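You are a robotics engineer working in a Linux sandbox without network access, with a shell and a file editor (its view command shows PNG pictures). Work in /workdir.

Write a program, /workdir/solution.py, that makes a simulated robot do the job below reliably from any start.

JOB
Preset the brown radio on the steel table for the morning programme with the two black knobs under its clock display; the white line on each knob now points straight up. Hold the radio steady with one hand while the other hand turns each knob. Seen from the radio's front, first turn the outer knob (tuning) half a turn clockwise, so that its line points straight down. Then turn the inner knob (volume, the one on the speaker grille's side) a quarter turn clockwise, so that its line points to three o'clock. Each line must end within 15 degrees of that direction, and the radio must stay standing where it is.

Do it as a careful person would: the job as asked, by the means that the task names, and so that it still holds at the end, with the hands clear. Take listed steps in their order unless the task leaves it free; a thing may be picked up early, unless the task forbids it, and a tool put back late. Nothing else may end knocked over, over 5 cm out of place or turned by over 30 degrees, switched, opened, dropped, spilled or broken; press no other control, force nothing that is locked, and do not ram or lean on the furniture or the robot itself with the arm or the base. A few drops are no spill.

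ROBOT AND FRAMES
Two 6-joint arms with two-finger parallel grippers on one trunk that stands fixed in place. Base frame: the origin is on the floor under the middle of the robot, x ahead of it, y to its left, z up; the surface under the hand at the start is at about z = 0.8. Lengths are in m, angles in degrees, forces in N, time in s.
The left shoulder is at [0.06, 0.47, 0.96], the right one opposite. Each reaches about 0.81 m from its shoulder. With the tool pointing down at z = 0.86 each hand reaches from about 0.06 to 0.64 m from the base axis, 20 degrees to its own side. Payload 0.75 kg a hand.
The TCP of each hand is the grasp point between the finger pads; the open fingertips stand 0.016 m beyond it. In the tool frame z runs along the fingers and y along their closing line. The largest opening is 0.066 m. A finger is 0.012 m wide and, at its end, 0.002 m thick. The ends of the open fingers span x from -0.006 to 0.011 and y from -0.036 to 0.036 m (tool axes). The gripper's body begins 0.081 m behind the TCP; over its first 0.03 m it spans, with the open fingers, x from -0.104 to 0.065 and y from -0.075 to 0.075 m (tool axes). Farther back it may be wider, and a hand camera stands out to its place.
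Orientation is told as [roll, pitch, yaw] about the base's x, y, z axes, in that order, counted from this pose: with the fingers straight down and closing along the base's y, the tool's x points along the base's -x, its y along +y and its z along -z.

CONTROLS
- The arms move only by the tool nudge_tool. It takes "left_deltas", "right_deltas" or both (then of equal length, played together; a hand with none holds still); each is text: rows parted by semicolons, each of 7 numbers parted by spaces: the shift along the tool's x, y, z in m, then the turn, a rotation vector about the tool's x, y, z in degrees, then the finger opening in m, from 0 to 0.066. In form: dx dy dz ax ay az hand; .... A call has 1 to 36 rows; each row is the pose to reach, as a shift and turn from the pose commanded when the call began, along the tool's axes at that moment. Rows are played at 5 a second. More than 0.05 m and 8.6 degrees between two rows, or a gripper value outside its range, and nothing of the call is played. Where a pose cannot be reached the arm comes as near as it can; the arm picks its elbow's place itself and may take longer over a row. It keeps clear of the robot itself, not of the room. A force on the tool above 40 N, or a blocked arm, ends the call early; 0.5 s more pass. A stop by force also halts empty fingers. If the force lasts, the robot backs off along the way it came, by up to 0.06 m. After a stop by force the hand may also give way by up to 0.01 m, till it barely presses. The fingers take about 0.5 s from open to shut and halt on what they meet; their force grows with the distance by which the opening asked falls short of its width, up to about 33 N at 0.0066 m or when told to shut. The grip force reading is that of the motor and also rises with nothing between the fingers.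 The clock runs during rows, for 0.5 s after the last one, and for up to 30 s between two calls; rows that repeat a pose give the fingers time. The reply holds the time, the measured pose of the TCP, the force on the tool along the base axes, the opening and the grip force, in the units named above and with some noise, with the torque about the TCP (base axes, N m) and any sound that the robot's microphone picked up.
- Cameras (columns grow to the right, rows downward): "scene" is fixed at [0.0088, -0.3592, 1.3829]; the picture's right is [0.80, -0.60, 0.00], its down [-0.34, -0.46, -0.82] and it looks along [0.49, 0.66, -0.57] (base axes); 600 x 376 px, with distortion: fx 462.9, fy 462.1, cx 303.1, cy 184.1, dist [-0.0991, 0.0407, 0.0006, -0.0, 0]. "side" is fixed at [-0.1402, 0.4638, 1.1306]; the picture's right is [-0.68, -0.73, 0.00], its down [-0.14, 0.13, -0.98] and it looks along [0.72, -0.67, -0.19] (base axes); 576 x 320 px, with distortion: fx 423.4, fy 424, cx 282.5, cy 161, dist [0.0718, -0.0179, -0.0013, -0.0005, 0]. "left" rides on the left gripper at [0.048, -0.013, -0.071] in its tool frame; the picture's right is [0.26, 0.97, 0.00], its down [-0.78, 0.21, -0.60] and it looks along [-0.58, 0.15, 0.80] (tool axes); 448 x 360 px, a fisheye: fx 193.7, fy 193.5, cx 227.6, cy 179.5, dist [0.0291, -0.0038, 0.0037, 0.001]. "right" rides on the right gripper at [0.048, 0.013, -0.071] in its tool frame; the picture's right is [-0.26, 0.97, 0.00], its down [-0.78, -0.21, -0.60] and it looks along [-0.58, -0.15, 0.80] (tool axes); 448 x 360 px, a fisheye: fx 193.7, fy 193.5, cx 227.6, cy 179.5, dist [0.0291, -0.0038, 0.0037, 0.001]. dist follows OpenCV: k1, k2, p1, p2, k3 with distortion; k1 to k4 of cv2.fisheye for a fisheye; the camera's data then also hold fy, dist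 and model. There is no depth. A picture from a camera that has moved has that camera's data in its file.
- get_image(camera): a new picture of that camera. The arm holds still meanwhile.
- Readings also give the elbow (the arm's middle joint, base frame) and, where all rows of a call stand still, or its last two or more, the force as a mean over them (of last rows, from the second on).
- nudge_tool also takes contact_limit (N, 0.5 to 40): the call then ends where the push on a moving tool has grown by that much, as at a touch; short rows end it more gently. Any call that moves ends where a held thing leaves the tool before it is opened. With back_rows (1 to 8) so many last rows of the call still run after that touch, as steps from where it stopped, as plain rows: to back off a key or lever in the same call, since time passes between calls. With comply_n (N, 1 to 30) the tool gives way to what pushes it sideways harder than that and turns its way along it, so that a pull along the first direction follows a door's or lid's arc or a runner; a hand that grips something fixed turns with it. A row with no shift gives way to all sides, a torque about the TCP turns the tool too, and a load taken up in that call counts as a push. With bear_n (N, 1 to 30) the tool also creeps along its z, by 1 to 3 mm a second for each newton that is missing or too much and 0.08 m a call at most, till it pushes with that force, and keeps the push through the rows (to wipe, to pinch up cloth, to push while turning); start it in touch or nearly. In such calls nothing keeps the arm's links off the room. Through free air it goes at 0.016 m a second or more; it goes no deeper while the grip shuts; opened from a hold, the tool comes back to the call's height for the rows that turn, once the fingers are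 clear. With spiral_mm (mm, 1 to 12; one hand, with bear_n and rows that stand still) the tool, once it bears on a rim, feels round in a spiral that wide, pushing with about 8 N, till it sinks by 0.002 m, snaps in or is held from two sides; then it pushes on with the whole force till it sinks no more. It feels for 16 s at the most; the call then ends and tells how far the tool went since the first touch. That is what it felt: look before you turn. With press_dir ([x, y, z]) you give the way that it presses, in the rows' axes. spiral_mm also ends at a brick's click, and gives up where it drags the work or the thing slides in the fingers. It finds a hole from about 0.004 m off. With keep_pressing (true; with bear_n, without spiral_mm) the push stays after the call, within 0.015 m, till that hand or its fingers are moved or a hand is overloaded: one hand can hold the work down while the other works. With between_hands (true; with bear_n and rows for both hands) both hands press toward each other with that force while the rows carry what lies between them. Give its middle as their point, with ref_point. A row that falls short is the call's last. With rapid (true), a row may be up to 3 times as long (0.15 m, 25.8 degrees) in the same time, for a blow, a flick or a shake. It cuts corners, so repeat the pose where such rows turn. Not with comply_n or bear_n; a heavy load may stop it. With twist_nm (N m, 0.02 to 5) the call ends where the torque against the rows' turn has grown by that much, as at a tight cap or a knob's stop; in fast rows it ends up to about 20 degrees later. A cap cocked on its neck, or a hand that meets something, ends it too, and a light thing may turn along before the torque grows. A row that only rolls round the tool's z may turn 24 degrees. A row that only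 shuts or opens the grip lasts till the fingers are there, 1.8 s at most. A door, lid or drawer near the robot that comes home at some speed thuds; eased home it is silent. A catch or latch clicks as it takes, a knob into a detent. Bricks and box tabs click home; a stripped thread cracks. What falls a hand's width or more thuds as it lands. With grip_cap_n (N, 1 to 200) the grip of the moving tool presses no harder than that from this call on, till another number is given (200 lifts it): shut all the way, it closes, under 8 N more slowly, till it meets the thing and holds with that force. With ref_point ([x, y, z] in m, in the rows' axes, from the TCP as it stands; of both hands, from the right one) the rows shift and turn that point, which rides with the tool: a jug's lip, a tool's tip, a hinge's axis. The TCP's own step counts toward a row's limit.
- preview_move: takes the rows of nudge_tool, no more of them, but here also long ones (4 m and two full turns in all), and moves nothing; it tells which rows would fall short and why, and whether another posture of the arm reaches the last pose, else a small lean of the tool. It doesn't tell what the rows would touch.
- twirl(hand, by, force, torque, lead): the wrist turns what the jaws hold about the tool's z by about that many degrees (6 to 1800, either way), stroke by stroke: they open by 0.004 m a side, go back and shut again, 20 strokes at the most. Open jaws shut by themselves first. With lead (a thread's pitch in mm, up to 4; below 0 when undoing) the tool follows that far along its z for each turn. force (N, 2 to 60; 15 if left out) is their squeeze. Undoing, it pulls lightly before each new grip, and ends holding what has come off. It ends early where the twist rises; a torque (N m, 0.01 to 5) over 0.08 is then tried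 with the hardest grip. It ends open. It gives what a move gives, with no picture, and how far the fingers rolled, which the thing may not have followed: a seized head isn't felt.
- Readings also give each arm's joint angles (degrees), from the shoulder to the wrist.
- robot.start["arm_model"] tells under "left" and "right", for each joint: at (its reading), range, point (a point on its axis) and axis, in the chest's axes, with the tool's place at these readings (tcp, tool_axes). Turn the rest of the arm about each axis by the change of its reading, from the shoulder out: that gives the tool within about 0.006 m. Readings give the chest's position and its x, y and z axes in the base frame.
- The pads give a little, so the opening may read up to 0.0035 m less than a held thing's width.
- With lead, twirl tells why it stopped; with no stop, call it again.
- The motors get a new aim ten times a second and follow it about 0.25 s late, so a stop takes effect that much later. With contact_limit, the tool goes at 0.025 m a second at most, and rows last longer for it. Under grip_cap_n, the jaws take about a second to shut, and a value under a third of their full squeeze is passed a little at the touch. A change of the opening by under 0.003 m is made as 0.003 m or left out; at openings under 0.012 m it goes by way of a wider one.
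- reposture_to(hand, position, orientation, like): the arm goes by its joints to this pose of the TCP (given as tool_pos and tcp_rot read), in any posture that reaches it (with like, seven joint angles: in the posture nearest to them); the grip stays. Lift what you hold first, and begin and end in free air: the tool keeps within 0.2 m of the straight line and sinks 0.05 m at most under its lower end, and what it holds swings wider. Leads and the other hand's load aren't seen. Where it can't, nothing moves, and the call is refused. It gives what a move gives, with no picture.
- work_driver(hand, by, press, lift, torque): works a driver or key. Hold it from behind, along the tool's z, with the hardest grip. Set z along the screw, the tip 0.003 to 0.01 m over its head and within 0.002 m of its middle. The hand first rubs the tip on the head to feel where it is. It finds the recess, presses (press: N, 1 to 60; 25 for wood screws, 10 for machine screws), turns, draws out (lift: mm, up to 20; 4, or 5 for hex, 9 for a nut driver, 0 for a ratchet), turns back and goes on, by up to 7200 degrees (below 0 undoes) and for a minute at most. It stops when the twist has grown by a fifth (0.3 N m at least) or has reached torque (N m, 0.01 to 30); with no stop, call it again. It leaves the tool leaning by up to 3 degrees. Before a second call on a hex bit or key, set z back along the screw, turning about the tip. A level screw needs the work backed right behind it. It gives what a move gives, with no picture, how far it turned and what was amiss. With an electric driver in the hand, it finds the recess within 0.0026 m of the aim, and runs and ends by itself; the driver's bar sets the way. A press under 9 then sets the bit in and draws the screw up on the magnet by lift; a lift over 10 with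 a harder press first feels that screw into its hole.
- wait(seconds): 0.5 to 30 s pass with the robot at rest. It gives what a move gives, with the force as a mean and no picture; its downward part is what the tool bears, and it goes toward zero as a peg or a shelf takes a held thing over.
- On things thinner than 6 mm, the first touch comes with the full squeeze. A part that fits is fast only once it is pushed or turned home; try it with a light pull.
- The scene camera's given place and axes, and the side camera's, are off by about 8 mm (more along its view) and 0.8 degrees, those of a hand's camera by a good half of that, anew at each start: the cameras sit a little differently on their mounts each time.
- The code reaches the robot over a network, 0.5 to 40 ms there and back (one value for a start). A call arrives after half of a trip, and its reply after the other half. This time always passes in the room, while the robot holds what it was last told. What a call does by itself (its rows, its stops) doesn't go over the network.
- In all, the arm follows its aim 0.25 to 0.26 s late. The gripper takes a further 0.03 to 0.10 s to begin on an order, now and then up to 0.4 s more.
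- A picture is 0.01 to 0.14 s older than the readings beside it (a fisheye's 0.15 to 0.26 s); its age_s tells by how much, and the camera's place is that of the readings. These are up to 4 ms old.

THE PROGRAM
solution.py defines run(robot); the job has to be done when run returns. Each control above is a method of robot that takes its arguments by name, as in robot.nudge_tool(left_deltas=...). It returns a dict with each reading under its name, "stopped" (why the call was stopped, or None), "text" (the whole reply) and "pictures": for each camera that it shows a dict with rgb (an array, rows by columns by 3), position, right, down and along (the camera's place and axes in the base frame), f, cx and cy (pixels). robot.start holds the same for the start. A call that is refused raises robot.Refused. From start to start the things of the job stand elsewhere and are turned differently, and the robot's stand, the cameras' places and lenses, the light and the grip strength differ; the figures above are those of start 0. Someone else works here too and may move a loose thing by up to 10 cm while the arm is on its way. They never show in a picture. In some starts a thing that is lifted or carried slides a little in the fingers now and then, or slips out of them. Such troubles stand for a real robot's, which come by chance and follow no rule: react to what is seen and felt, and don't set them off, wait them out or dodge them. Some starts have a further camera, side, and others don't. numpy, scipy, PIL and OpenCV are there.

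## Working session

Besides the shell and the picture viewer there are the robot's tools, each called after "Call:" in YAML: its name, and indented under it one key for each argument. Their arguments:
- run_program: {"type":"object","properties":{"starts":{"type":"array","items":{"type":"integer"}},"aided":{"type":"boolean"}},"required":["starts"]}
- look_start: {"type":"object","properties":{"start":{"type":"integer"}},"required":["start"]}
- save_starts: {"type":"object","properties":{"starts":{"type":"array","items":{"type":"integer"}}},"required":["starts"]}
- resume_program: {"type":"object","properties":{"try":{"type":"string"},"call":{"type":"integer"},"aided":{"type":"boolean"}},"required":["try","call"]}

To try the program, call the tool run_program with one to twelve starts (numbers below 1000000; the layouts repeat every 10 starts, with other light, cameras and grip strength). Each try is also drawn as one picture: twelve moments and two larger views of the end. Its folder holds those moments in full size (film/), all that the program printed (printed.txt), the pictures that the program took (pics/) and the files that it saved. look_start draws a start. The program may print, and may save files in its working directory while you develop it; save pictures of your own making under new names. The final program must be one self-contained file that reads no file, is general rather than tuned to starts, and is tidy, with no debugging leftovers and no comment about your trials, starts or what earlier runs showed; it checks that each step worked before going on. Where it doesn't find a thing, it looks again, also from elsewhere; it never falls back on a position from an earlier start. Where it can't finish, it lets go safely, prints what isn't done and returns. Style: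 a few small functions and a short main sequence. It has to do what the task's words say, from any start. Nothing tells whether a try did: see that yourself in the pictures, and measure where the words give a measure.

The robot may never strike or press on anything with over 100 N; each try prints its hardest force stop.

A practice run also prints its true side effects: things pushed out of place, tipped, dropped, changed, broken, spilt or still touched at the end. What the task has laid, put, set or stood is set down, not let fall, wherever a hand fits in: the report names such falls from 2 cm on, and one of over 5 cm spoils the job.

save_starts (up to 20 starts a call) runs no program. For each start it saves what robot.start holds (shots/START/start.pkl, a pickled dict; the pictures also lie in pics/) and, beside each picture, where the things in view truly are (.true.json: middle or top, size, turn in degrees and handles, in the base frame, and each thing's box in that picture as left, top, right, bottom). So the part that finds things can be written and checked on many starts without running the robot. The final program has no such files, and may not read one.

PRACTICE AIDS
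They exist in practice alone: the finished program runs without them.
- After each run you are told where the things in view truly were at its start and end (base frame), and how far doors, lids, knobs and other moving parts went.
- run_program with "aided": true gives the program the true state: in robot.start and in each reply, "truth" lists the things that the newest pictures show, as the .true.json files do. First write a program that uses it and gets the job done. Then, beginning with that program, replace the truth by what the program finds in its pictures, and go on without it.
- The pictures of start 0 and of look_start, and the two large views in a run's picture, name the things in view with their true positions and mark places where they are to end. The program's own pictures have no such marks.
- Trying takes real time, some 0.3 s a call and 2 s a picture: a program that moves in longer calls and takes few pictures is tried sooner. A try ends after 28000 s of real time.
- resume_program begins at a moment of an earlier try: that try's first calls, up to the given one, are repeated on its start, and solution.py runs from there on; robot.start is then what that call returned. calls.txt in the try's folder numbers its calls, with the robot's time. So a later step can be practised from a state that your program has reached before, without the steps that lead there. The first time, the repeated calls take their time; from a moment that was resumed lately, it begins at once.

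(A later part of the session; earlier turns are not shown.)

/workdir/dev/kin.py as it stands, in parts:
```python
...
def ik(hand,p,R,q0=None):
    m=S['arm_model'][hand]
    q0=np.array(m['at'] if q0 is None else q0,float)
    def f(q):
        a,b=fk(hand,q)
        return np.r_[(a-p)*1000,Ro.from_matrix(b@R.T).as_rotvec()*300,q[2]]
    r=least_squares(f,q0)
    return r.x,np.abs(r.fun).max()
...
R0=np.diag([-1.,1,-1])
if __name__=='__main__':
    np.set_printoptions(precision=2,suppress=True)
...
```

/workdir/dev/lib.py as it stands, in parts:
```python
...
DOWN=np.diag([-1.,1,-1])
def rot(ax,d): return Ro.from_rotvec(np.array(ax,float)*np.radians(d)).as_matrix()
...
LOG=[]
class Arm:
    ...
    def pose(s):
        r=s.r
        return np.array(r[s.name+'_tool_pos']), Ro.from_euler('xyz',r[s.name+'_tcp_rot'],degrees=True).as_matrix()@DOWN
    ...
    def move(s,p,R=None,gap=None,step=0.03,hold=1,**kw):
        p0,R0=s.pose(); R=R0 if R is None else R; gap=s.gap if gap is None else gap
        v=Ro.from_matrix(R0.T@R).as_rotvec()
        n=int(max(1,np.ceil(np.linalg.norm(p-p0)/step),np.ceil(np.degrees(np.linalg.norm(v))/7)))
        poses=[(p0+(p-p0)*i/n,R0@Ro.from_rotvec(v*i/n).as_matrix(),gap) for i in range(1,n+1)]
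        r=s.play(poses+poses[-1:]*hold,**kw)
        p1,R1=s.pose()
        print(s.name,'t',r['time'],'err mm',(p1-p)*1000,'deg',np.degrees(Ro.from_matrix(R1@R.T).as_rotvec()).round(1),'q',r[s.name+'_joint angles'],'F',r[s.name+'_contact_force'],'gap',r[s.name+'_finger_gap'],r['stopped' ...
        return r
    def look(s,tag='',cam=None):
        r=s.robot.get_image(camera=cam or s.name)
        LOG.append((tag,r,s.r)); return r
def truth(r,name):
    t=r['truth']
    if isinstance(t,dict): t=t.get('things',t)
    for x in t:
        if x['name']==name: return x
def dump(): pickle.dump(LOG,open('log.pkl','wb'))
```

```bash
cd /workdir && ls runs/002_start0 runs/002_start0/pics && head -c 2500 runs/002_start0/printed.txt && cat > dev/show.py <<'E'
import pickle,cv2,numpy as np,sys
def sheet(ims,cols,out,k=1):
    ims=[cv2.resize(i,None,fx=k,fy=k,interpolation=cv2.INTER_CUBIC) for i in ims]
    h=max(i.shape[0] for i in ims);w=max(i.shape[1] for i in ims)
    ims=[cv2.copyMakeBorder(i,0,h-i.shape[0],0,w-i.shape[1],0) for i in ims]
    ims+=[np.zeros_like(ims[0])]*(-len(ims)%cols)
    cv2.imwrite(out,np.vstack([np.hstack(ims[r:r+cols]) for r in range(0,len(ims),cols)]))
if __name__=='__main__':
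    L=pickle.load(open(sys.argv[1]+'/log.pkl','rb')); ims=[]
    sel=sys.argv[4].split(',') if len(sys.argv)>4 else None
    for tag,r,_ in L:
        for c,p in r['pictures'].items():
            if sel and not any(tag.startswith(s) for s in sel): continue
            im=p['rgb'][:,:,::-1].copy()
            if c in('left','right'): im=im[::-1,::-1].copy()
            cv2.putText(im,tag,(5,20),0,0.6,(0,255,255),1); ims.append(im)
    sheet(ims,int(sys.argv[2]),'v/s.png',float(sys.argv[3]))
E
python3 dev/show.py runs/002_start0 3 1.4 far,d,h
```

```text
runs/002_start0:
calls.txt
film
film.png
log.pkl
pics
printed.txt
solution.py

runs/002_start0/pics:
000_left.json
000_left.png
000_right.json
000_right.png
000_scene.json
000_scene.png
000_side.json
000_side.png
003_right.json
003_right.png
005_right.json
005_right.png
009_right.json
009_right.png
012_right.json
012_right.png
015_right.json
015_right.png
019_right.json
019_right.png
020_side.json
020_side.png
021_scene.json
021_scene.png
024_left.json
024_left.png
028_left.json
028_left.png
031_left.json
031_left.png
032_side.json
032_side.png
033_scene.json
033_scene.png
<class 'list'> [{'name': 'kitchen radio', 'centre': [0.455, 0.066, 0.896], 'size': [0.26, 0.086, 0.192], 'yaw': -92.0, 'tilt': 0, 'foot_top_z': [0.8, 0.992], 'handles': [[0.455, 0.066, 0.984]]}, {'name': 'kitchen radio tuning knob', 'centre': [0.401, -0.031, 0.856], 'handles': [[0.399, -0.031, 0.856]], 'moves': 't
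left t 1.3 err mm [ 2.7 -4.8 -6. ] deg [ 0.3  0.6 -0. ] q [46.3, 0.3, 0.0, 79.3, 0.2, 101.7, 46.3] F [11.8, -13.9, 7.4] gap 0.0659 None []
right t 3.6 err mm [0.9 1.5 7.2] deg [ 1.1  0.1 -0.1] q [84.8, 17.0, 0.0, 100.2, -59.8, 70.3, 111.4] F [2.3, 0.8, 4.0] gap 0.0659 None []
time: 3.6
left_tool_pos: [0.3023, 0.2157, 1.1139]
left_tcp_rot: [0.8, 1.0, 0.0]
left_contact_force: [10.5, -11.6, 5.3]
left_torque: [-0.15, -0.29, 0.06]
left_finger_gap: 0.0659
left_grip_force: 0.1
left_joint angles: [46.3, 0.2, 0.0, 79.4, 0.2, 101.7, 46.3]
left_elbow: [0.102, 0.426, 1.2602]
right_tool_pos: [0.2609, -0.0585, 0.9772]
right_tcp_rot: [1.9, -54.9, -1.7]
right_contact_force: [2.3, 0.8, 4.0]
right_torque: [0.21, 0.26, 0.31]
right_finger_gap: 0.0659
right_grip_force: 0.0
right_joint angles: [84.8, 17.0, 0.0, 100.2, -59.8, 70.3, 111.4]
right_elbow: [0.0729, -0.3262, 1.229]
right joints allow a turn about the tool's z of: [60.0, -280.0]
chest position: [-0.0, 0.0, 0.9601]
chest axes: [[1.0, 0.0, 0.0], [0.0, 1.0, 0.0], [0.0, 0.0, 1.0]]
taken dict_keys(['stopped', 'text', 'taken', 'truth', 'pictures'])
right t 5.0 err mm [-0.2 -0.9  0.9] deg [-0.2 -0.6 -0. ] q [82.5, 24.6, 0.0, 100.9, -64.0, 65.5, 117.3] F [-2.3, 1.0, 5.9] gap 0.0659 None []
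right t 6.3 err mm [-1.0375 -4.565  -3.6   ] deg [-0.9 -0.1  0.2] q [80.4, 36.0, 0.0, 95.0, -65.8, 63.1, 121.8] F [-4.5, -16.4, 4.5] gap 0.0659 None []
right t 7.2 err mm [ 0.3625 -0.365  -0.6   ] deg [-0.1  0.   0.1] q [80.3, 36.1, 0.0, 94.0, -65.6, 63.0, 121.6] F [-3.2, -16.0, 3.4] gap 0.0659 None []
right t 8.3 err mm [-1.2132  0.0309 -1.    ] deg [ 0.1  0.3 -0.2] q [75.5, 37.2, 0.0, 91.8, -66.9, 60.1, 118.9] F [-4.8, -12.3, 4.6] gap 0.0659 None []
right t 9.2 err mm [ 0.3868  0.4309 -0.1   ] deg [ 0.1  0.2 -0.3] q [75.4, 37.2, 0.0, 91.5, -66.9, 60.1, 118.6] F [-5.1, -14.8, 4.0] gap 0.0659 None []
right t 10.1 err mm [-0.701  -0.2711  0.8   ] deg [ 0.1  0.1 -0.1] q [73.1, 37.6, 0.0, 90.6, -67.8, 58.6, 117.2] F [-6.6, -16.0, 4.3] gap 0.04 None []
right t 11.0 err mm [0.299  0.5289 0.4   ] deg [0.1 0.1 0.1] q [73.0, 37.8, 0.0, 90.5, -68.0, 58.4, 117.1] F [-6.9, -16.7, 4.6] gap 0.04 None []
right t 11.9 err mm [-0.4919 -1.0476 -1.3
```

View /workdir/v/s.png

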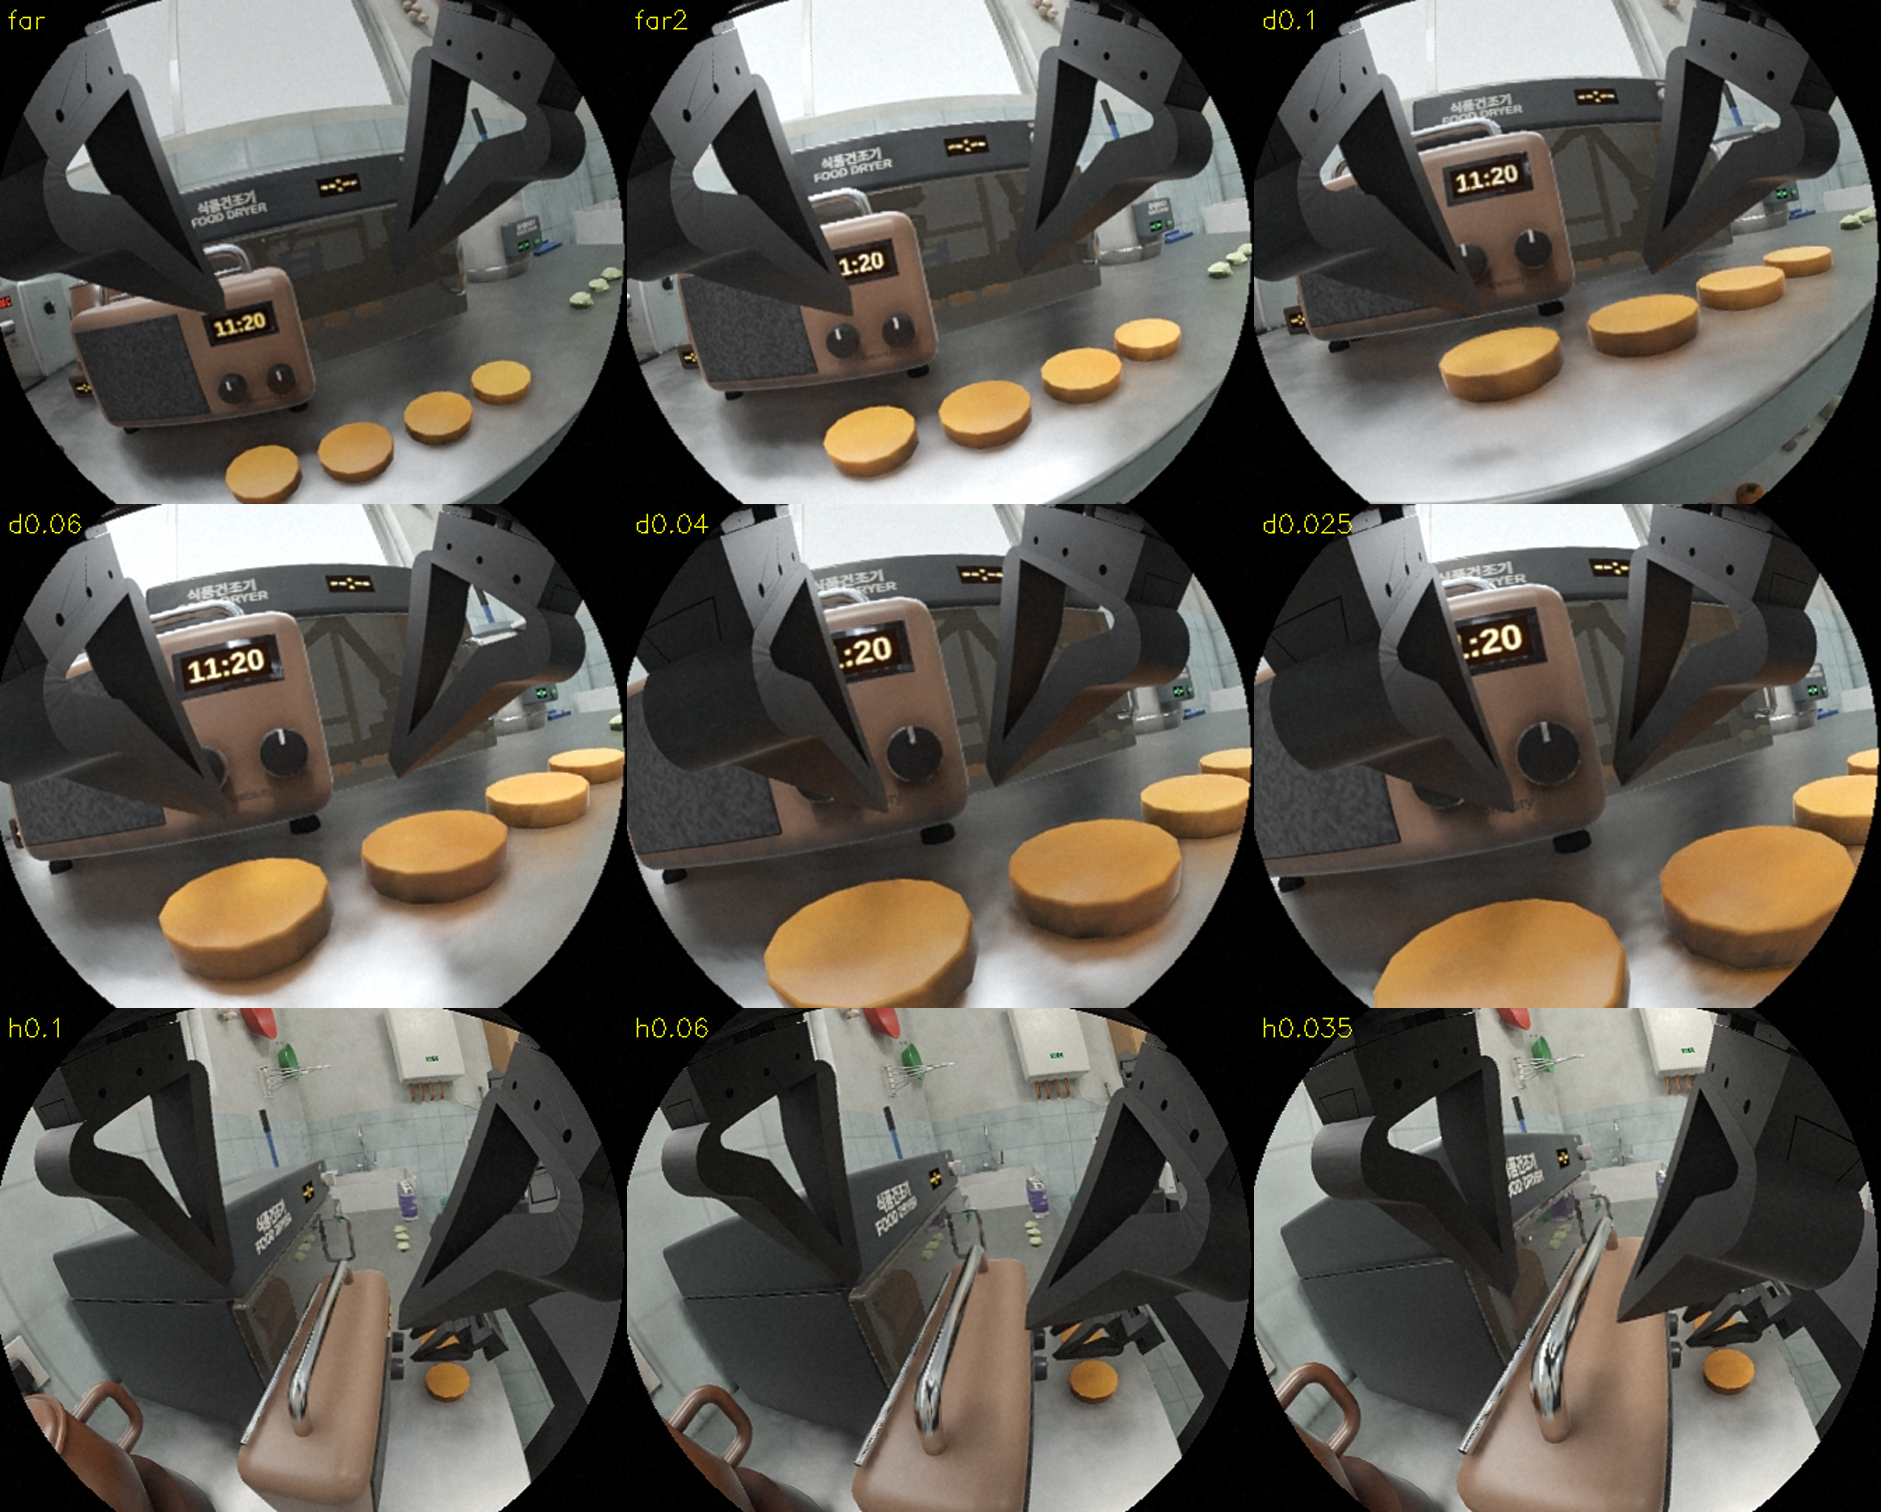

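```bash
cd /workdir && python3 - <<'E'
import sys; sys.path.insert(0,'dev')
from show import *
ims=[cv2.imread(f'runs/002_start{s}/pics/{n}.png') for s in (0,3) for n in ('032_side','033_scene')]
sheet(ims,2,'v/a.png',1.5)
E
python3 dev/show.py runs/002_start3 3 1.2 far,d,h
```

```text
(no output)
```

View /workdir/v/a.png

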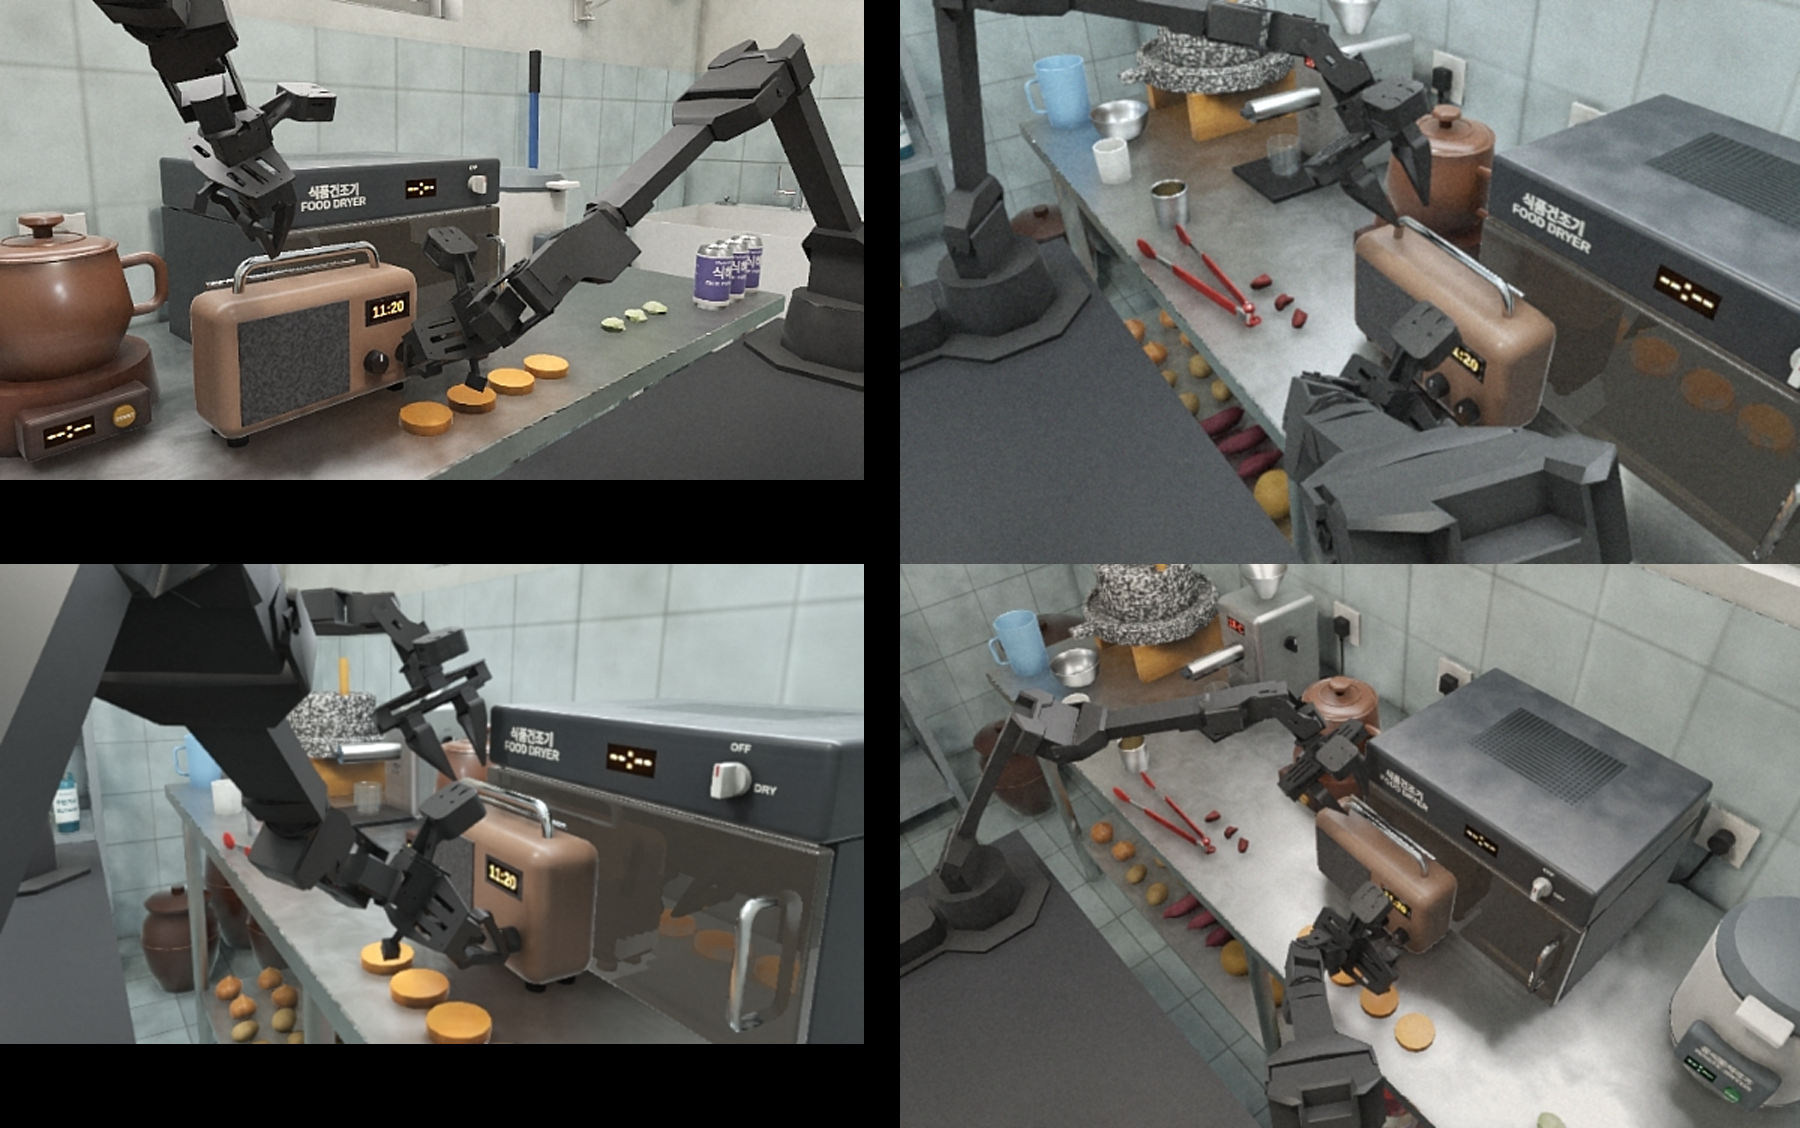

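View /workdir/v/s.png

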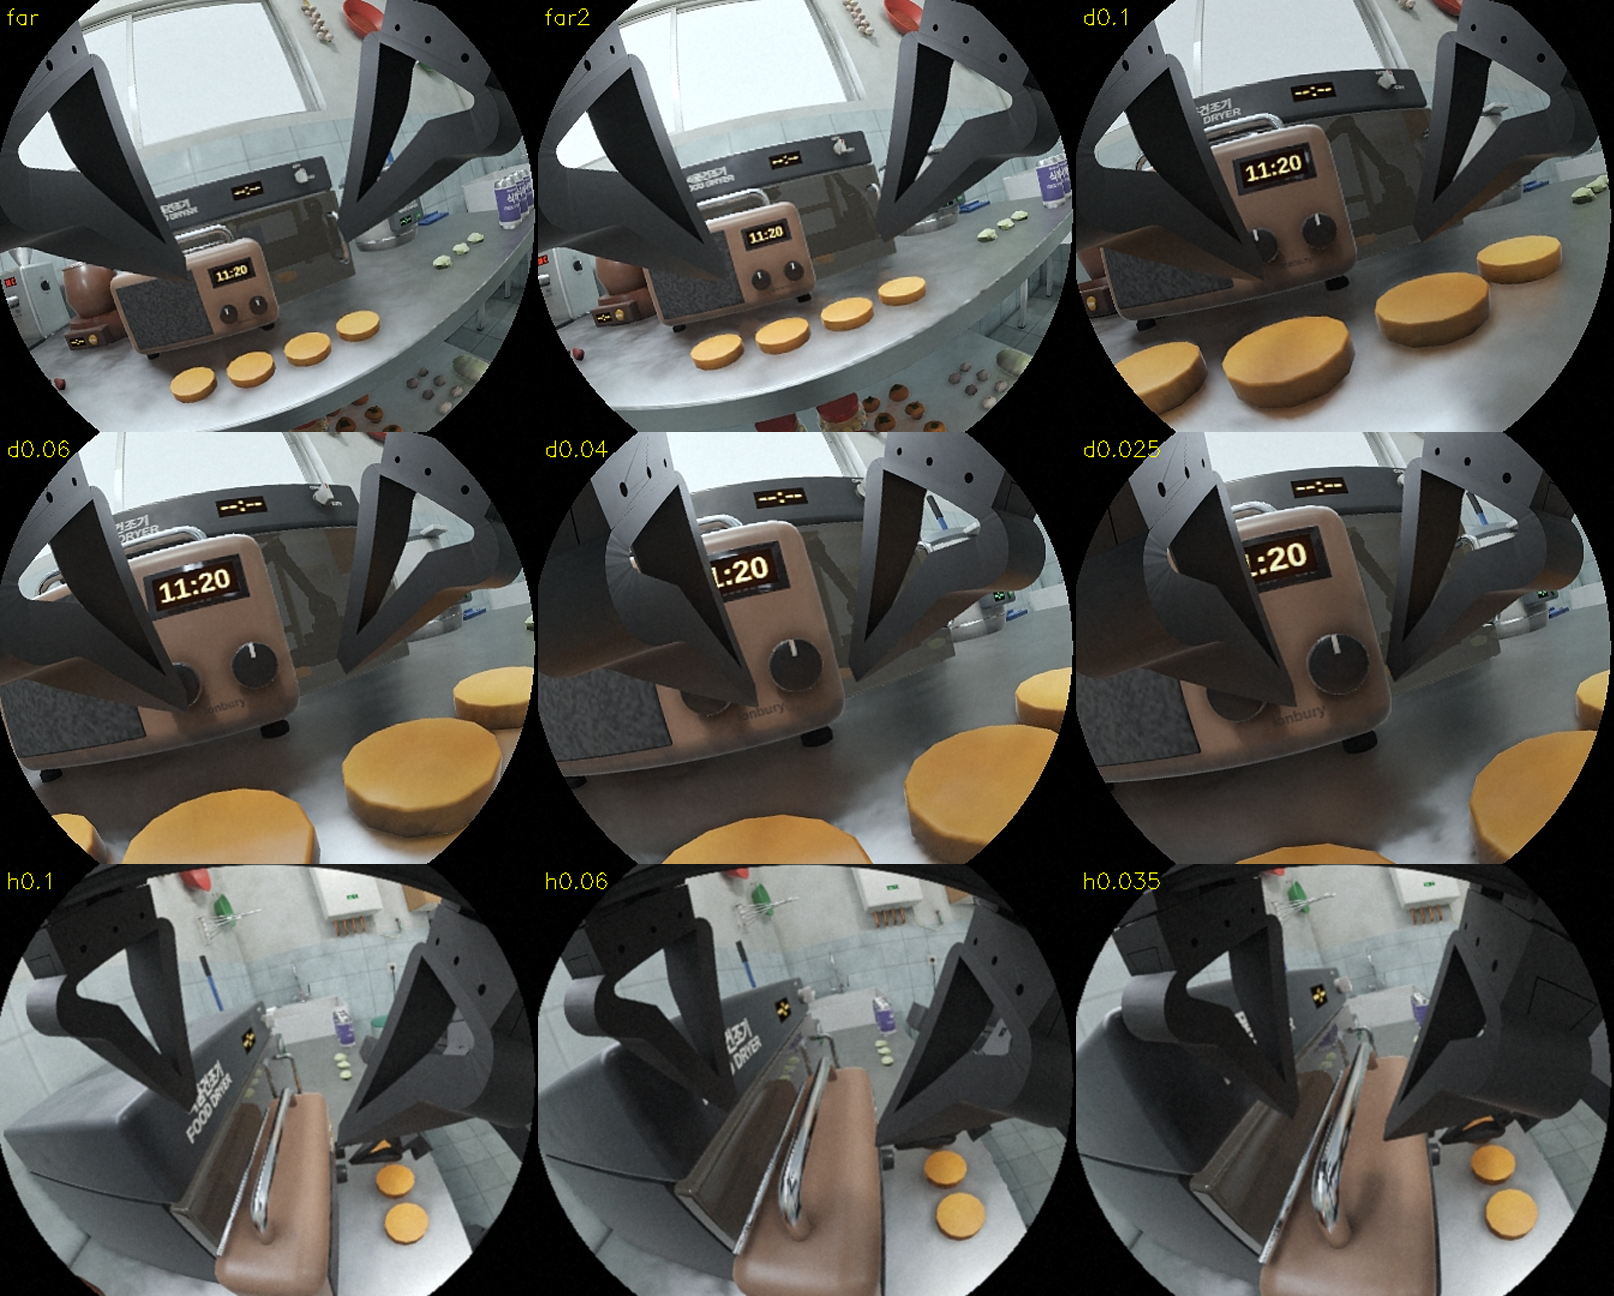

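```bash
cd /workdir && python3 - <<'E'
import sys; sys.path.insert(0,'dev')
from show import *
from lib import *
import json,glob
def cr(f,x0,y0,w,h): return cv2.imread(f)[::-1,::-1][y0:y0+h,x0:x0+w]
ims=[cr('runs/002_start0/pics/012_right.png',115,75,190,170),cr('runs/002_start3/pics/019_right.png',115,75,190,170)]
sheet(ims,2,'v/a.png',5)
o=[]
for i in range(20):
    s=pickle.load(open(f'shots/{i}/start.pkl','rb'))
    for h in ('left','right'):
        p=np.array(s[h+'_tool_pos']);R=Ro.from_euler('xyz',s[h+'_tcp_rot'],degrees=True).as_matrix()@DOWN
        c=s['pictures'][h]
        if i<6: print(i,h,R.T@(c['position']-p),R.T@c['right'],R.T@c['along'],c['f'],c['fy'],c['cx'],c['cy'],c['dist'])
    th={}
    for f in glob.glob(f'shots/{i}/pics/*.true.json'):
        for t in json.load(open(f))['things']: th[t['name']]=t
    r=th['kitchen radio'];A=rot(Z,r['yaw']+90)
    o.append([A.T@(np.array(v)-r['centre']) for k in ('tuning','volume') for t in [th[f'kitchen radio {k} knob']] for v in (t['centre'],t['handles'][0],t['pivot'])])
print(np.mean(o,0))
E
```

```text
0 left [ 0.0479 -0.0128 -0.0712] [ 0.2552  0.9669 -0.0005] [-0.5761  0.1523  0.8032] 193.7 193.5 227.6 179.5 [ 0.0291 -0.0038  0.0037  0.001 ]
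0 right [ 0.0479  0.0126 -0.0697] [-0.2572  0.9663 -0.0007] [-0.5769 -0.153   0.8024] 193.7 193.5 227.6 179.5 [ 0.0291 -0.0038  0.0037  0.001 ]
1 left [ 0.048  -0.013  -0.0712] [ 0.2565  0.9665 -0.0016] [-0.577   0.1544  0.802 ] 193.7 193.5 227.6 179.5 [ 0.0291 -0.0038  0.0037  0.001 ]
1 right [ 0.048   0.0125 -0.0693] [-0.2554  0.9668 -0.0021] [-0.5766 -0.1506  0.803 ] 193.7 193.5 227.6 179.5 [ 0.0291 -0.0038  0.0037  0.001 ]
2 left [ 0.048  -0.0129 -0.0712] [ 0.2556  0.9668 -0.0011] [-0.5772  0.1535  0.802 ] 193.7 193.5 227.6 179.5 [ 0.0291 -0.0038  0.0037  0.001 ]
2 right [ 0.0482  0.0124 -0.0694] [-0.2557  0.9668 -0.0006] [-0.5764 -0.152   0.8029] 193.7 193.5 227.6 179.5 [ 0.0291 -0.0038  0.0037  0.001 ]
3 left [ 0.0479 -0.013  -0.0709] [0.2565 0.9666 0.0002] [-0.577   0.1529  0.8022] 193.7 193.5 227.6 179.5 [ 0.0291 -0.0038  0.0037  0.001 ]
3 right [ 0.0483  0.0128 -0.0699] [-0.2554  0.9668 -0.0005] [-0.5772 -0.1521  0.8023] 193.7 193.5 227.6 179.5 [ 0.0291 -0.0038  0.0037  0.001 ]
4 left [ 0.0483 -0.0125 -0.071 ] [0.2571 0.9664 0.0014] [-0.5767  0.1523  0.8027] 193.7 193.5 227.6 179.5 [ 0.0291 -0.0038  0.0037  0.001 ]
4 right [ 0.0481  0.0128 -0.0693] [-0.2556  0.9668  0.0008] [-0.5762 -0.1531  0.8028] 193.7 193.5 227.6 179.5 [ 0.0291 -0.0038  0.0037  0.001 ]
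5 left [ 0.0481 -0.0128 -0.0711] [ 0.2557  0.9668 -0.0002] [-0.5772  0.1529  0.8021] 193.7 193.5 227.6 179.5 [ 0.0291 -0.0038  0.0037  0.001 ]
5 right [ 0.0481  0.0126 -0.0697] [-0.2553  0.9669 -0.0012] [-0.5775 -0.1515  0.8022] 193.7 193.5 227.6 179.5 [ 0.0291 -0.0038  0.0037  0.001 ]
[[-0.0514 -0.0989 -0.04  ]
 [-0.0529 -0.0989 -0.04  ]
 [-0.0432 -0.0988 -0.04  ]
 [-0.0515 -0.0521 -0.04  ]
 [-0.0531 -0.0521 -0.04  ]
 [-0.043  -0.052  -0.04  ]]
```

View /workdir/v/a.png

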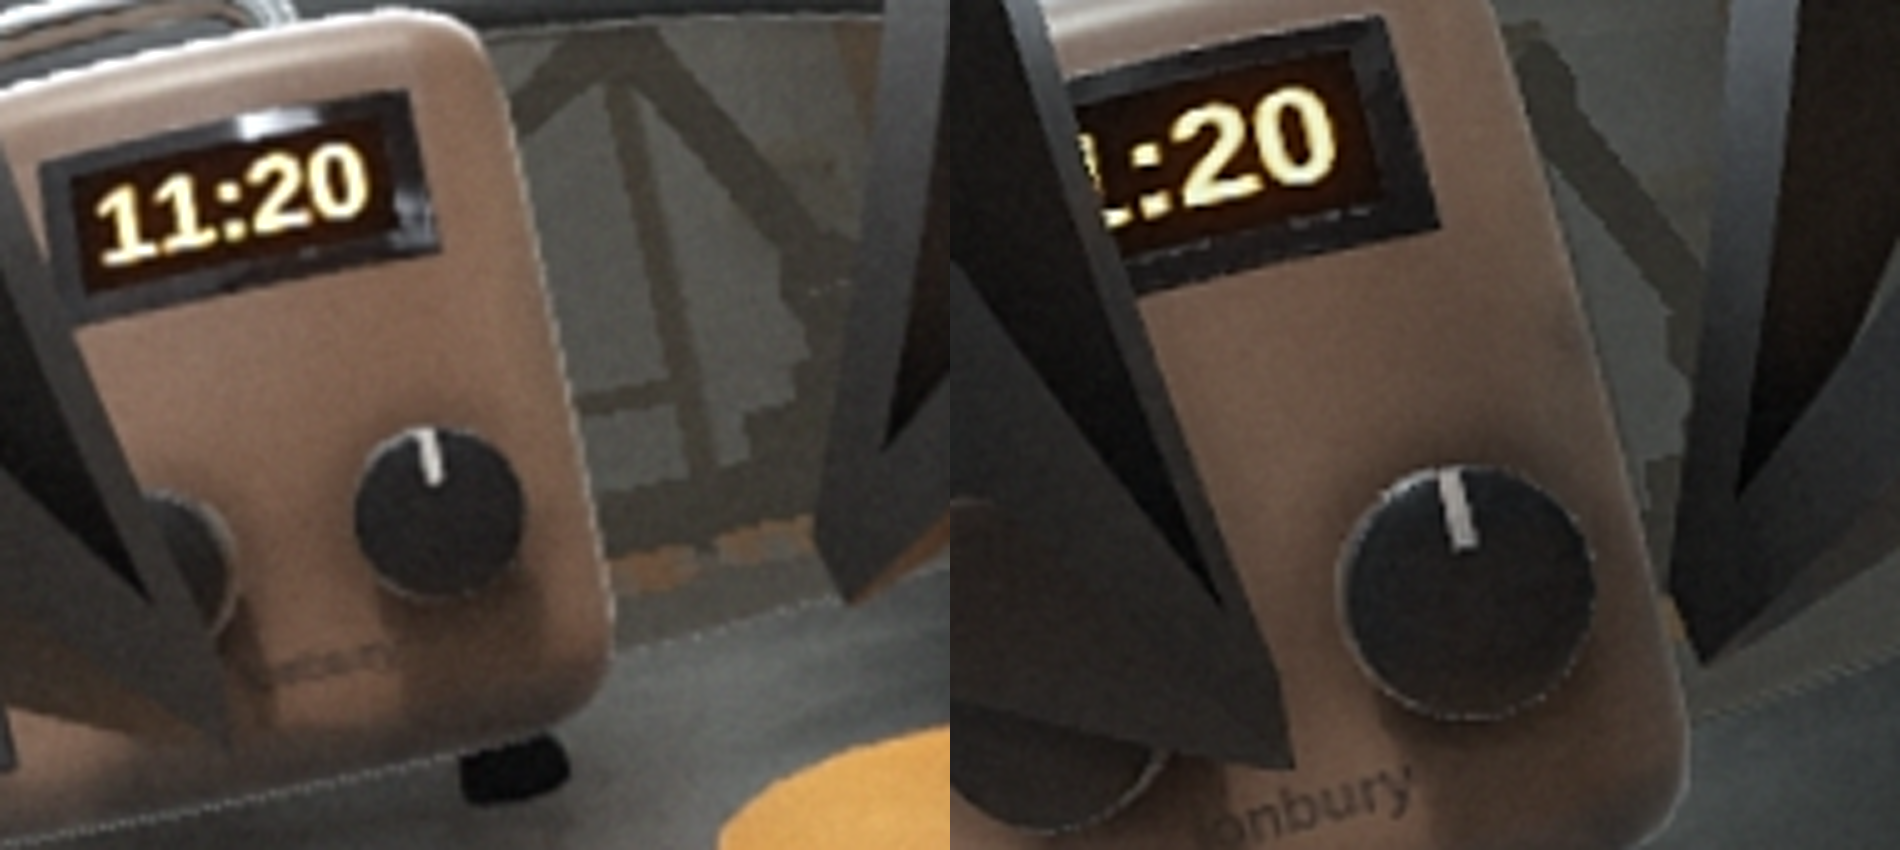

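```bash
cd /workdir && cat > /tmp/r.py <<'E'
import sys; sys.path.insert(0,'dev')
from kin import *
import json,glob
for i in range(10):
    th={}
    for f in glob.glob(f'shots/{i}/pics/*.true.json'):
        for t in json.load(open(f))['things']: th[t['name']]=t
    A=rot([0,0,1],th['kitchen radio']['yaw']+90)
    for k in ('tuning','volume'):
        p=np.array(th[f'kitchen radio {k} knob']['centre'])+A@[-0.008,0,0.012]
        q0,_=ik('right',p,A@rot([0,1,0],-53)@R0,[70,38,0,90,-68,58,117])
        out={}
        for rng in (range(0,60,5),range(0,-50,-5)):
            q=q0
            for ph in rng:
                q,e=ik('right',p,A@rot([1,0,0],ph)@rot([0,1,0],-53)@R0,q)
                if e>0.5 or q[3]<25 or q[6]>168 or q[1]>67: break
                out[ph]=q
        print(i,k,p.round(3),min(out) if out else None,max(out) if out else None,q0.round())
E
python3 /tmp/r.py
cat dev/lib.py | sed 's/^        print(s.name/        if 0: print(s.name/' > solution.py; cat >> solution.py <<'E'
def run(robot):
    L,Rr=Arm(robot,'left'),Arm(robot,'right')
    rad=truth(robot.start,'kitchen radio'); c=np.array(rad['centre']); A=rot(Z,rad['yaw']+90)
    LOG.append(('start',robot.start,None))
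    T=rot(Y,-53)@DOWN
    L.move(np.array([0.30,0.22,1.12]),rot(Z,-20)@rot(Y,-85)@DOWN)
    Rr.move(np.array([0.30,-0.15,1.12]),rot(Z,20)@rot(Y,-85)@DOWN)
    for g in (0.066,0.04):
        for a in (L,Rr):
            a.move(a.pose()[0],gap=g,hold=2); a.look('sky%g'%g)
    Rr.move(np.array([0.26,-0.03,1.0]),T,gap=0.066); Rr.look('far')
    k=c+A@np.array([-0.052,-0.099,-0.04])
    Rr.move(k+A@np.array([-0.12,0.06,0.09]),A@T); Rr.look('mid')
    Rr.move(k+A@np.array([-0.07,0.024,0.015]),A@T); Rr.look('near')
    for ph in (0,25):
        for j in range(2): Rr.move(k+A@np.array([-0.03,0,0.014]),A@rot(X,ph)@T,gap=0.04)
        Rr.look('t%g'%ph)
    for ph in (25,0):
        for j in range(2): Rr.move(k+A@np.array([-0.03,0.047,0.014]),A@rot(X,ph)@T,gap=0.04)
        Rr.look('v%g'%ph)
    RL=A@rot(Y,-20)@rot(X,-25)@rot(Z,-90)@DOWN
    h=c+A@np.array([0,0.03,0.088])
    L.move(np.array([0.33,0.22,1.12]),RL,gap=0.066)
    for d in (0.09,0.04):
        for j in range(2): L.move(h-RL[:,2]*d,RL,gap=0.066 if d>0.05 else 0.04)
        L.look('h%g'%d)
    dump()
E
```

```text
0 tuning [ 0.393 -0.031  0.868] -45 30 [ 69.  38.   0.  87. -66.  56. 111.]
0 volume [0.394 0.015 0.868] -35 35 [ 70.  45.   0.  72. -61.  60. 104.]
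1 tuning [ 0.42  -0.058  0.868] -45 30 [ 64.  35.   0.  93. -71.  49. 111.]
1 volume [ 0.419 -0.011  0.868] -45 35 [ 66.  41.  -0.  80. -65.  53. 105.]
2 tuning [ 0.465 -0.117  0.868] -45 25 [ 56.  32.   0.  98. -74.  46. 113.]
2 volume [ 0.469 -0.07   0.868] -45 30 [ 59.  38.   0.  86. -68.  50. 107.]
3 tuning [ 0.507 -0.063  0.868] -45 30 [ 55.  42.   0.  79. -67.  46. 100.]
3 volume [ 0.508 -0.016  0.868] -30 35 [ 58.  49.   0.  65. -61.  51.  93.]
4 tuning [0.468 0.003 0.868] -20 40 [ 63.  52.  -0.  60. -58.  62.  97.]
4 volume [0.474 0.049 0.868] 0 45 [ 65.  66.  -0.  31. -53.  71.  85.]
5 tuning [ 0.441 -0.02   0.868] -45 35 [ 64.  43.  -0.  76. -63.  55. 104.]
5 volume [0.443 0.027 0.868] -20 40 [ 66.  52.  -0.  59. -58.  61.  96.]
6 tuning [ 0.424 -0.079  0.868] -45 30 [ 63.  33.   0.  97. -72.  49. 114.]
6 volume [ 0.425 -0.032  0.868] -45 30 [ 65.  39.   0.  84. -66.  53. 107.]
7 tuning [0.488 0.007 0.868] -30 35 [ 60.  49.   0.  66. -61.  49.  92.]
7 volume [0.484 0.053 0.868] -10 40 [ 63.  59.   0.  46. -55.  56.  83.]
8 tuning [0.449 0.011 0.868] -35 35 [ 64.  47.   0.  69. -62.  54.  98.]
8 volume [0.448 0.058 0.868] -10 40 [ 66.  57.  -0.  49. -56.  61.  89.]
9 tuning [0.443 0.026 0.868] -35 35 [ 65.  48.  -0.  68. -62.  52.  95.]
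9 volume [0.439 0.073 0.868] -10 40 [ 67.  57.   0.  49. -56.  59.  87.]
```

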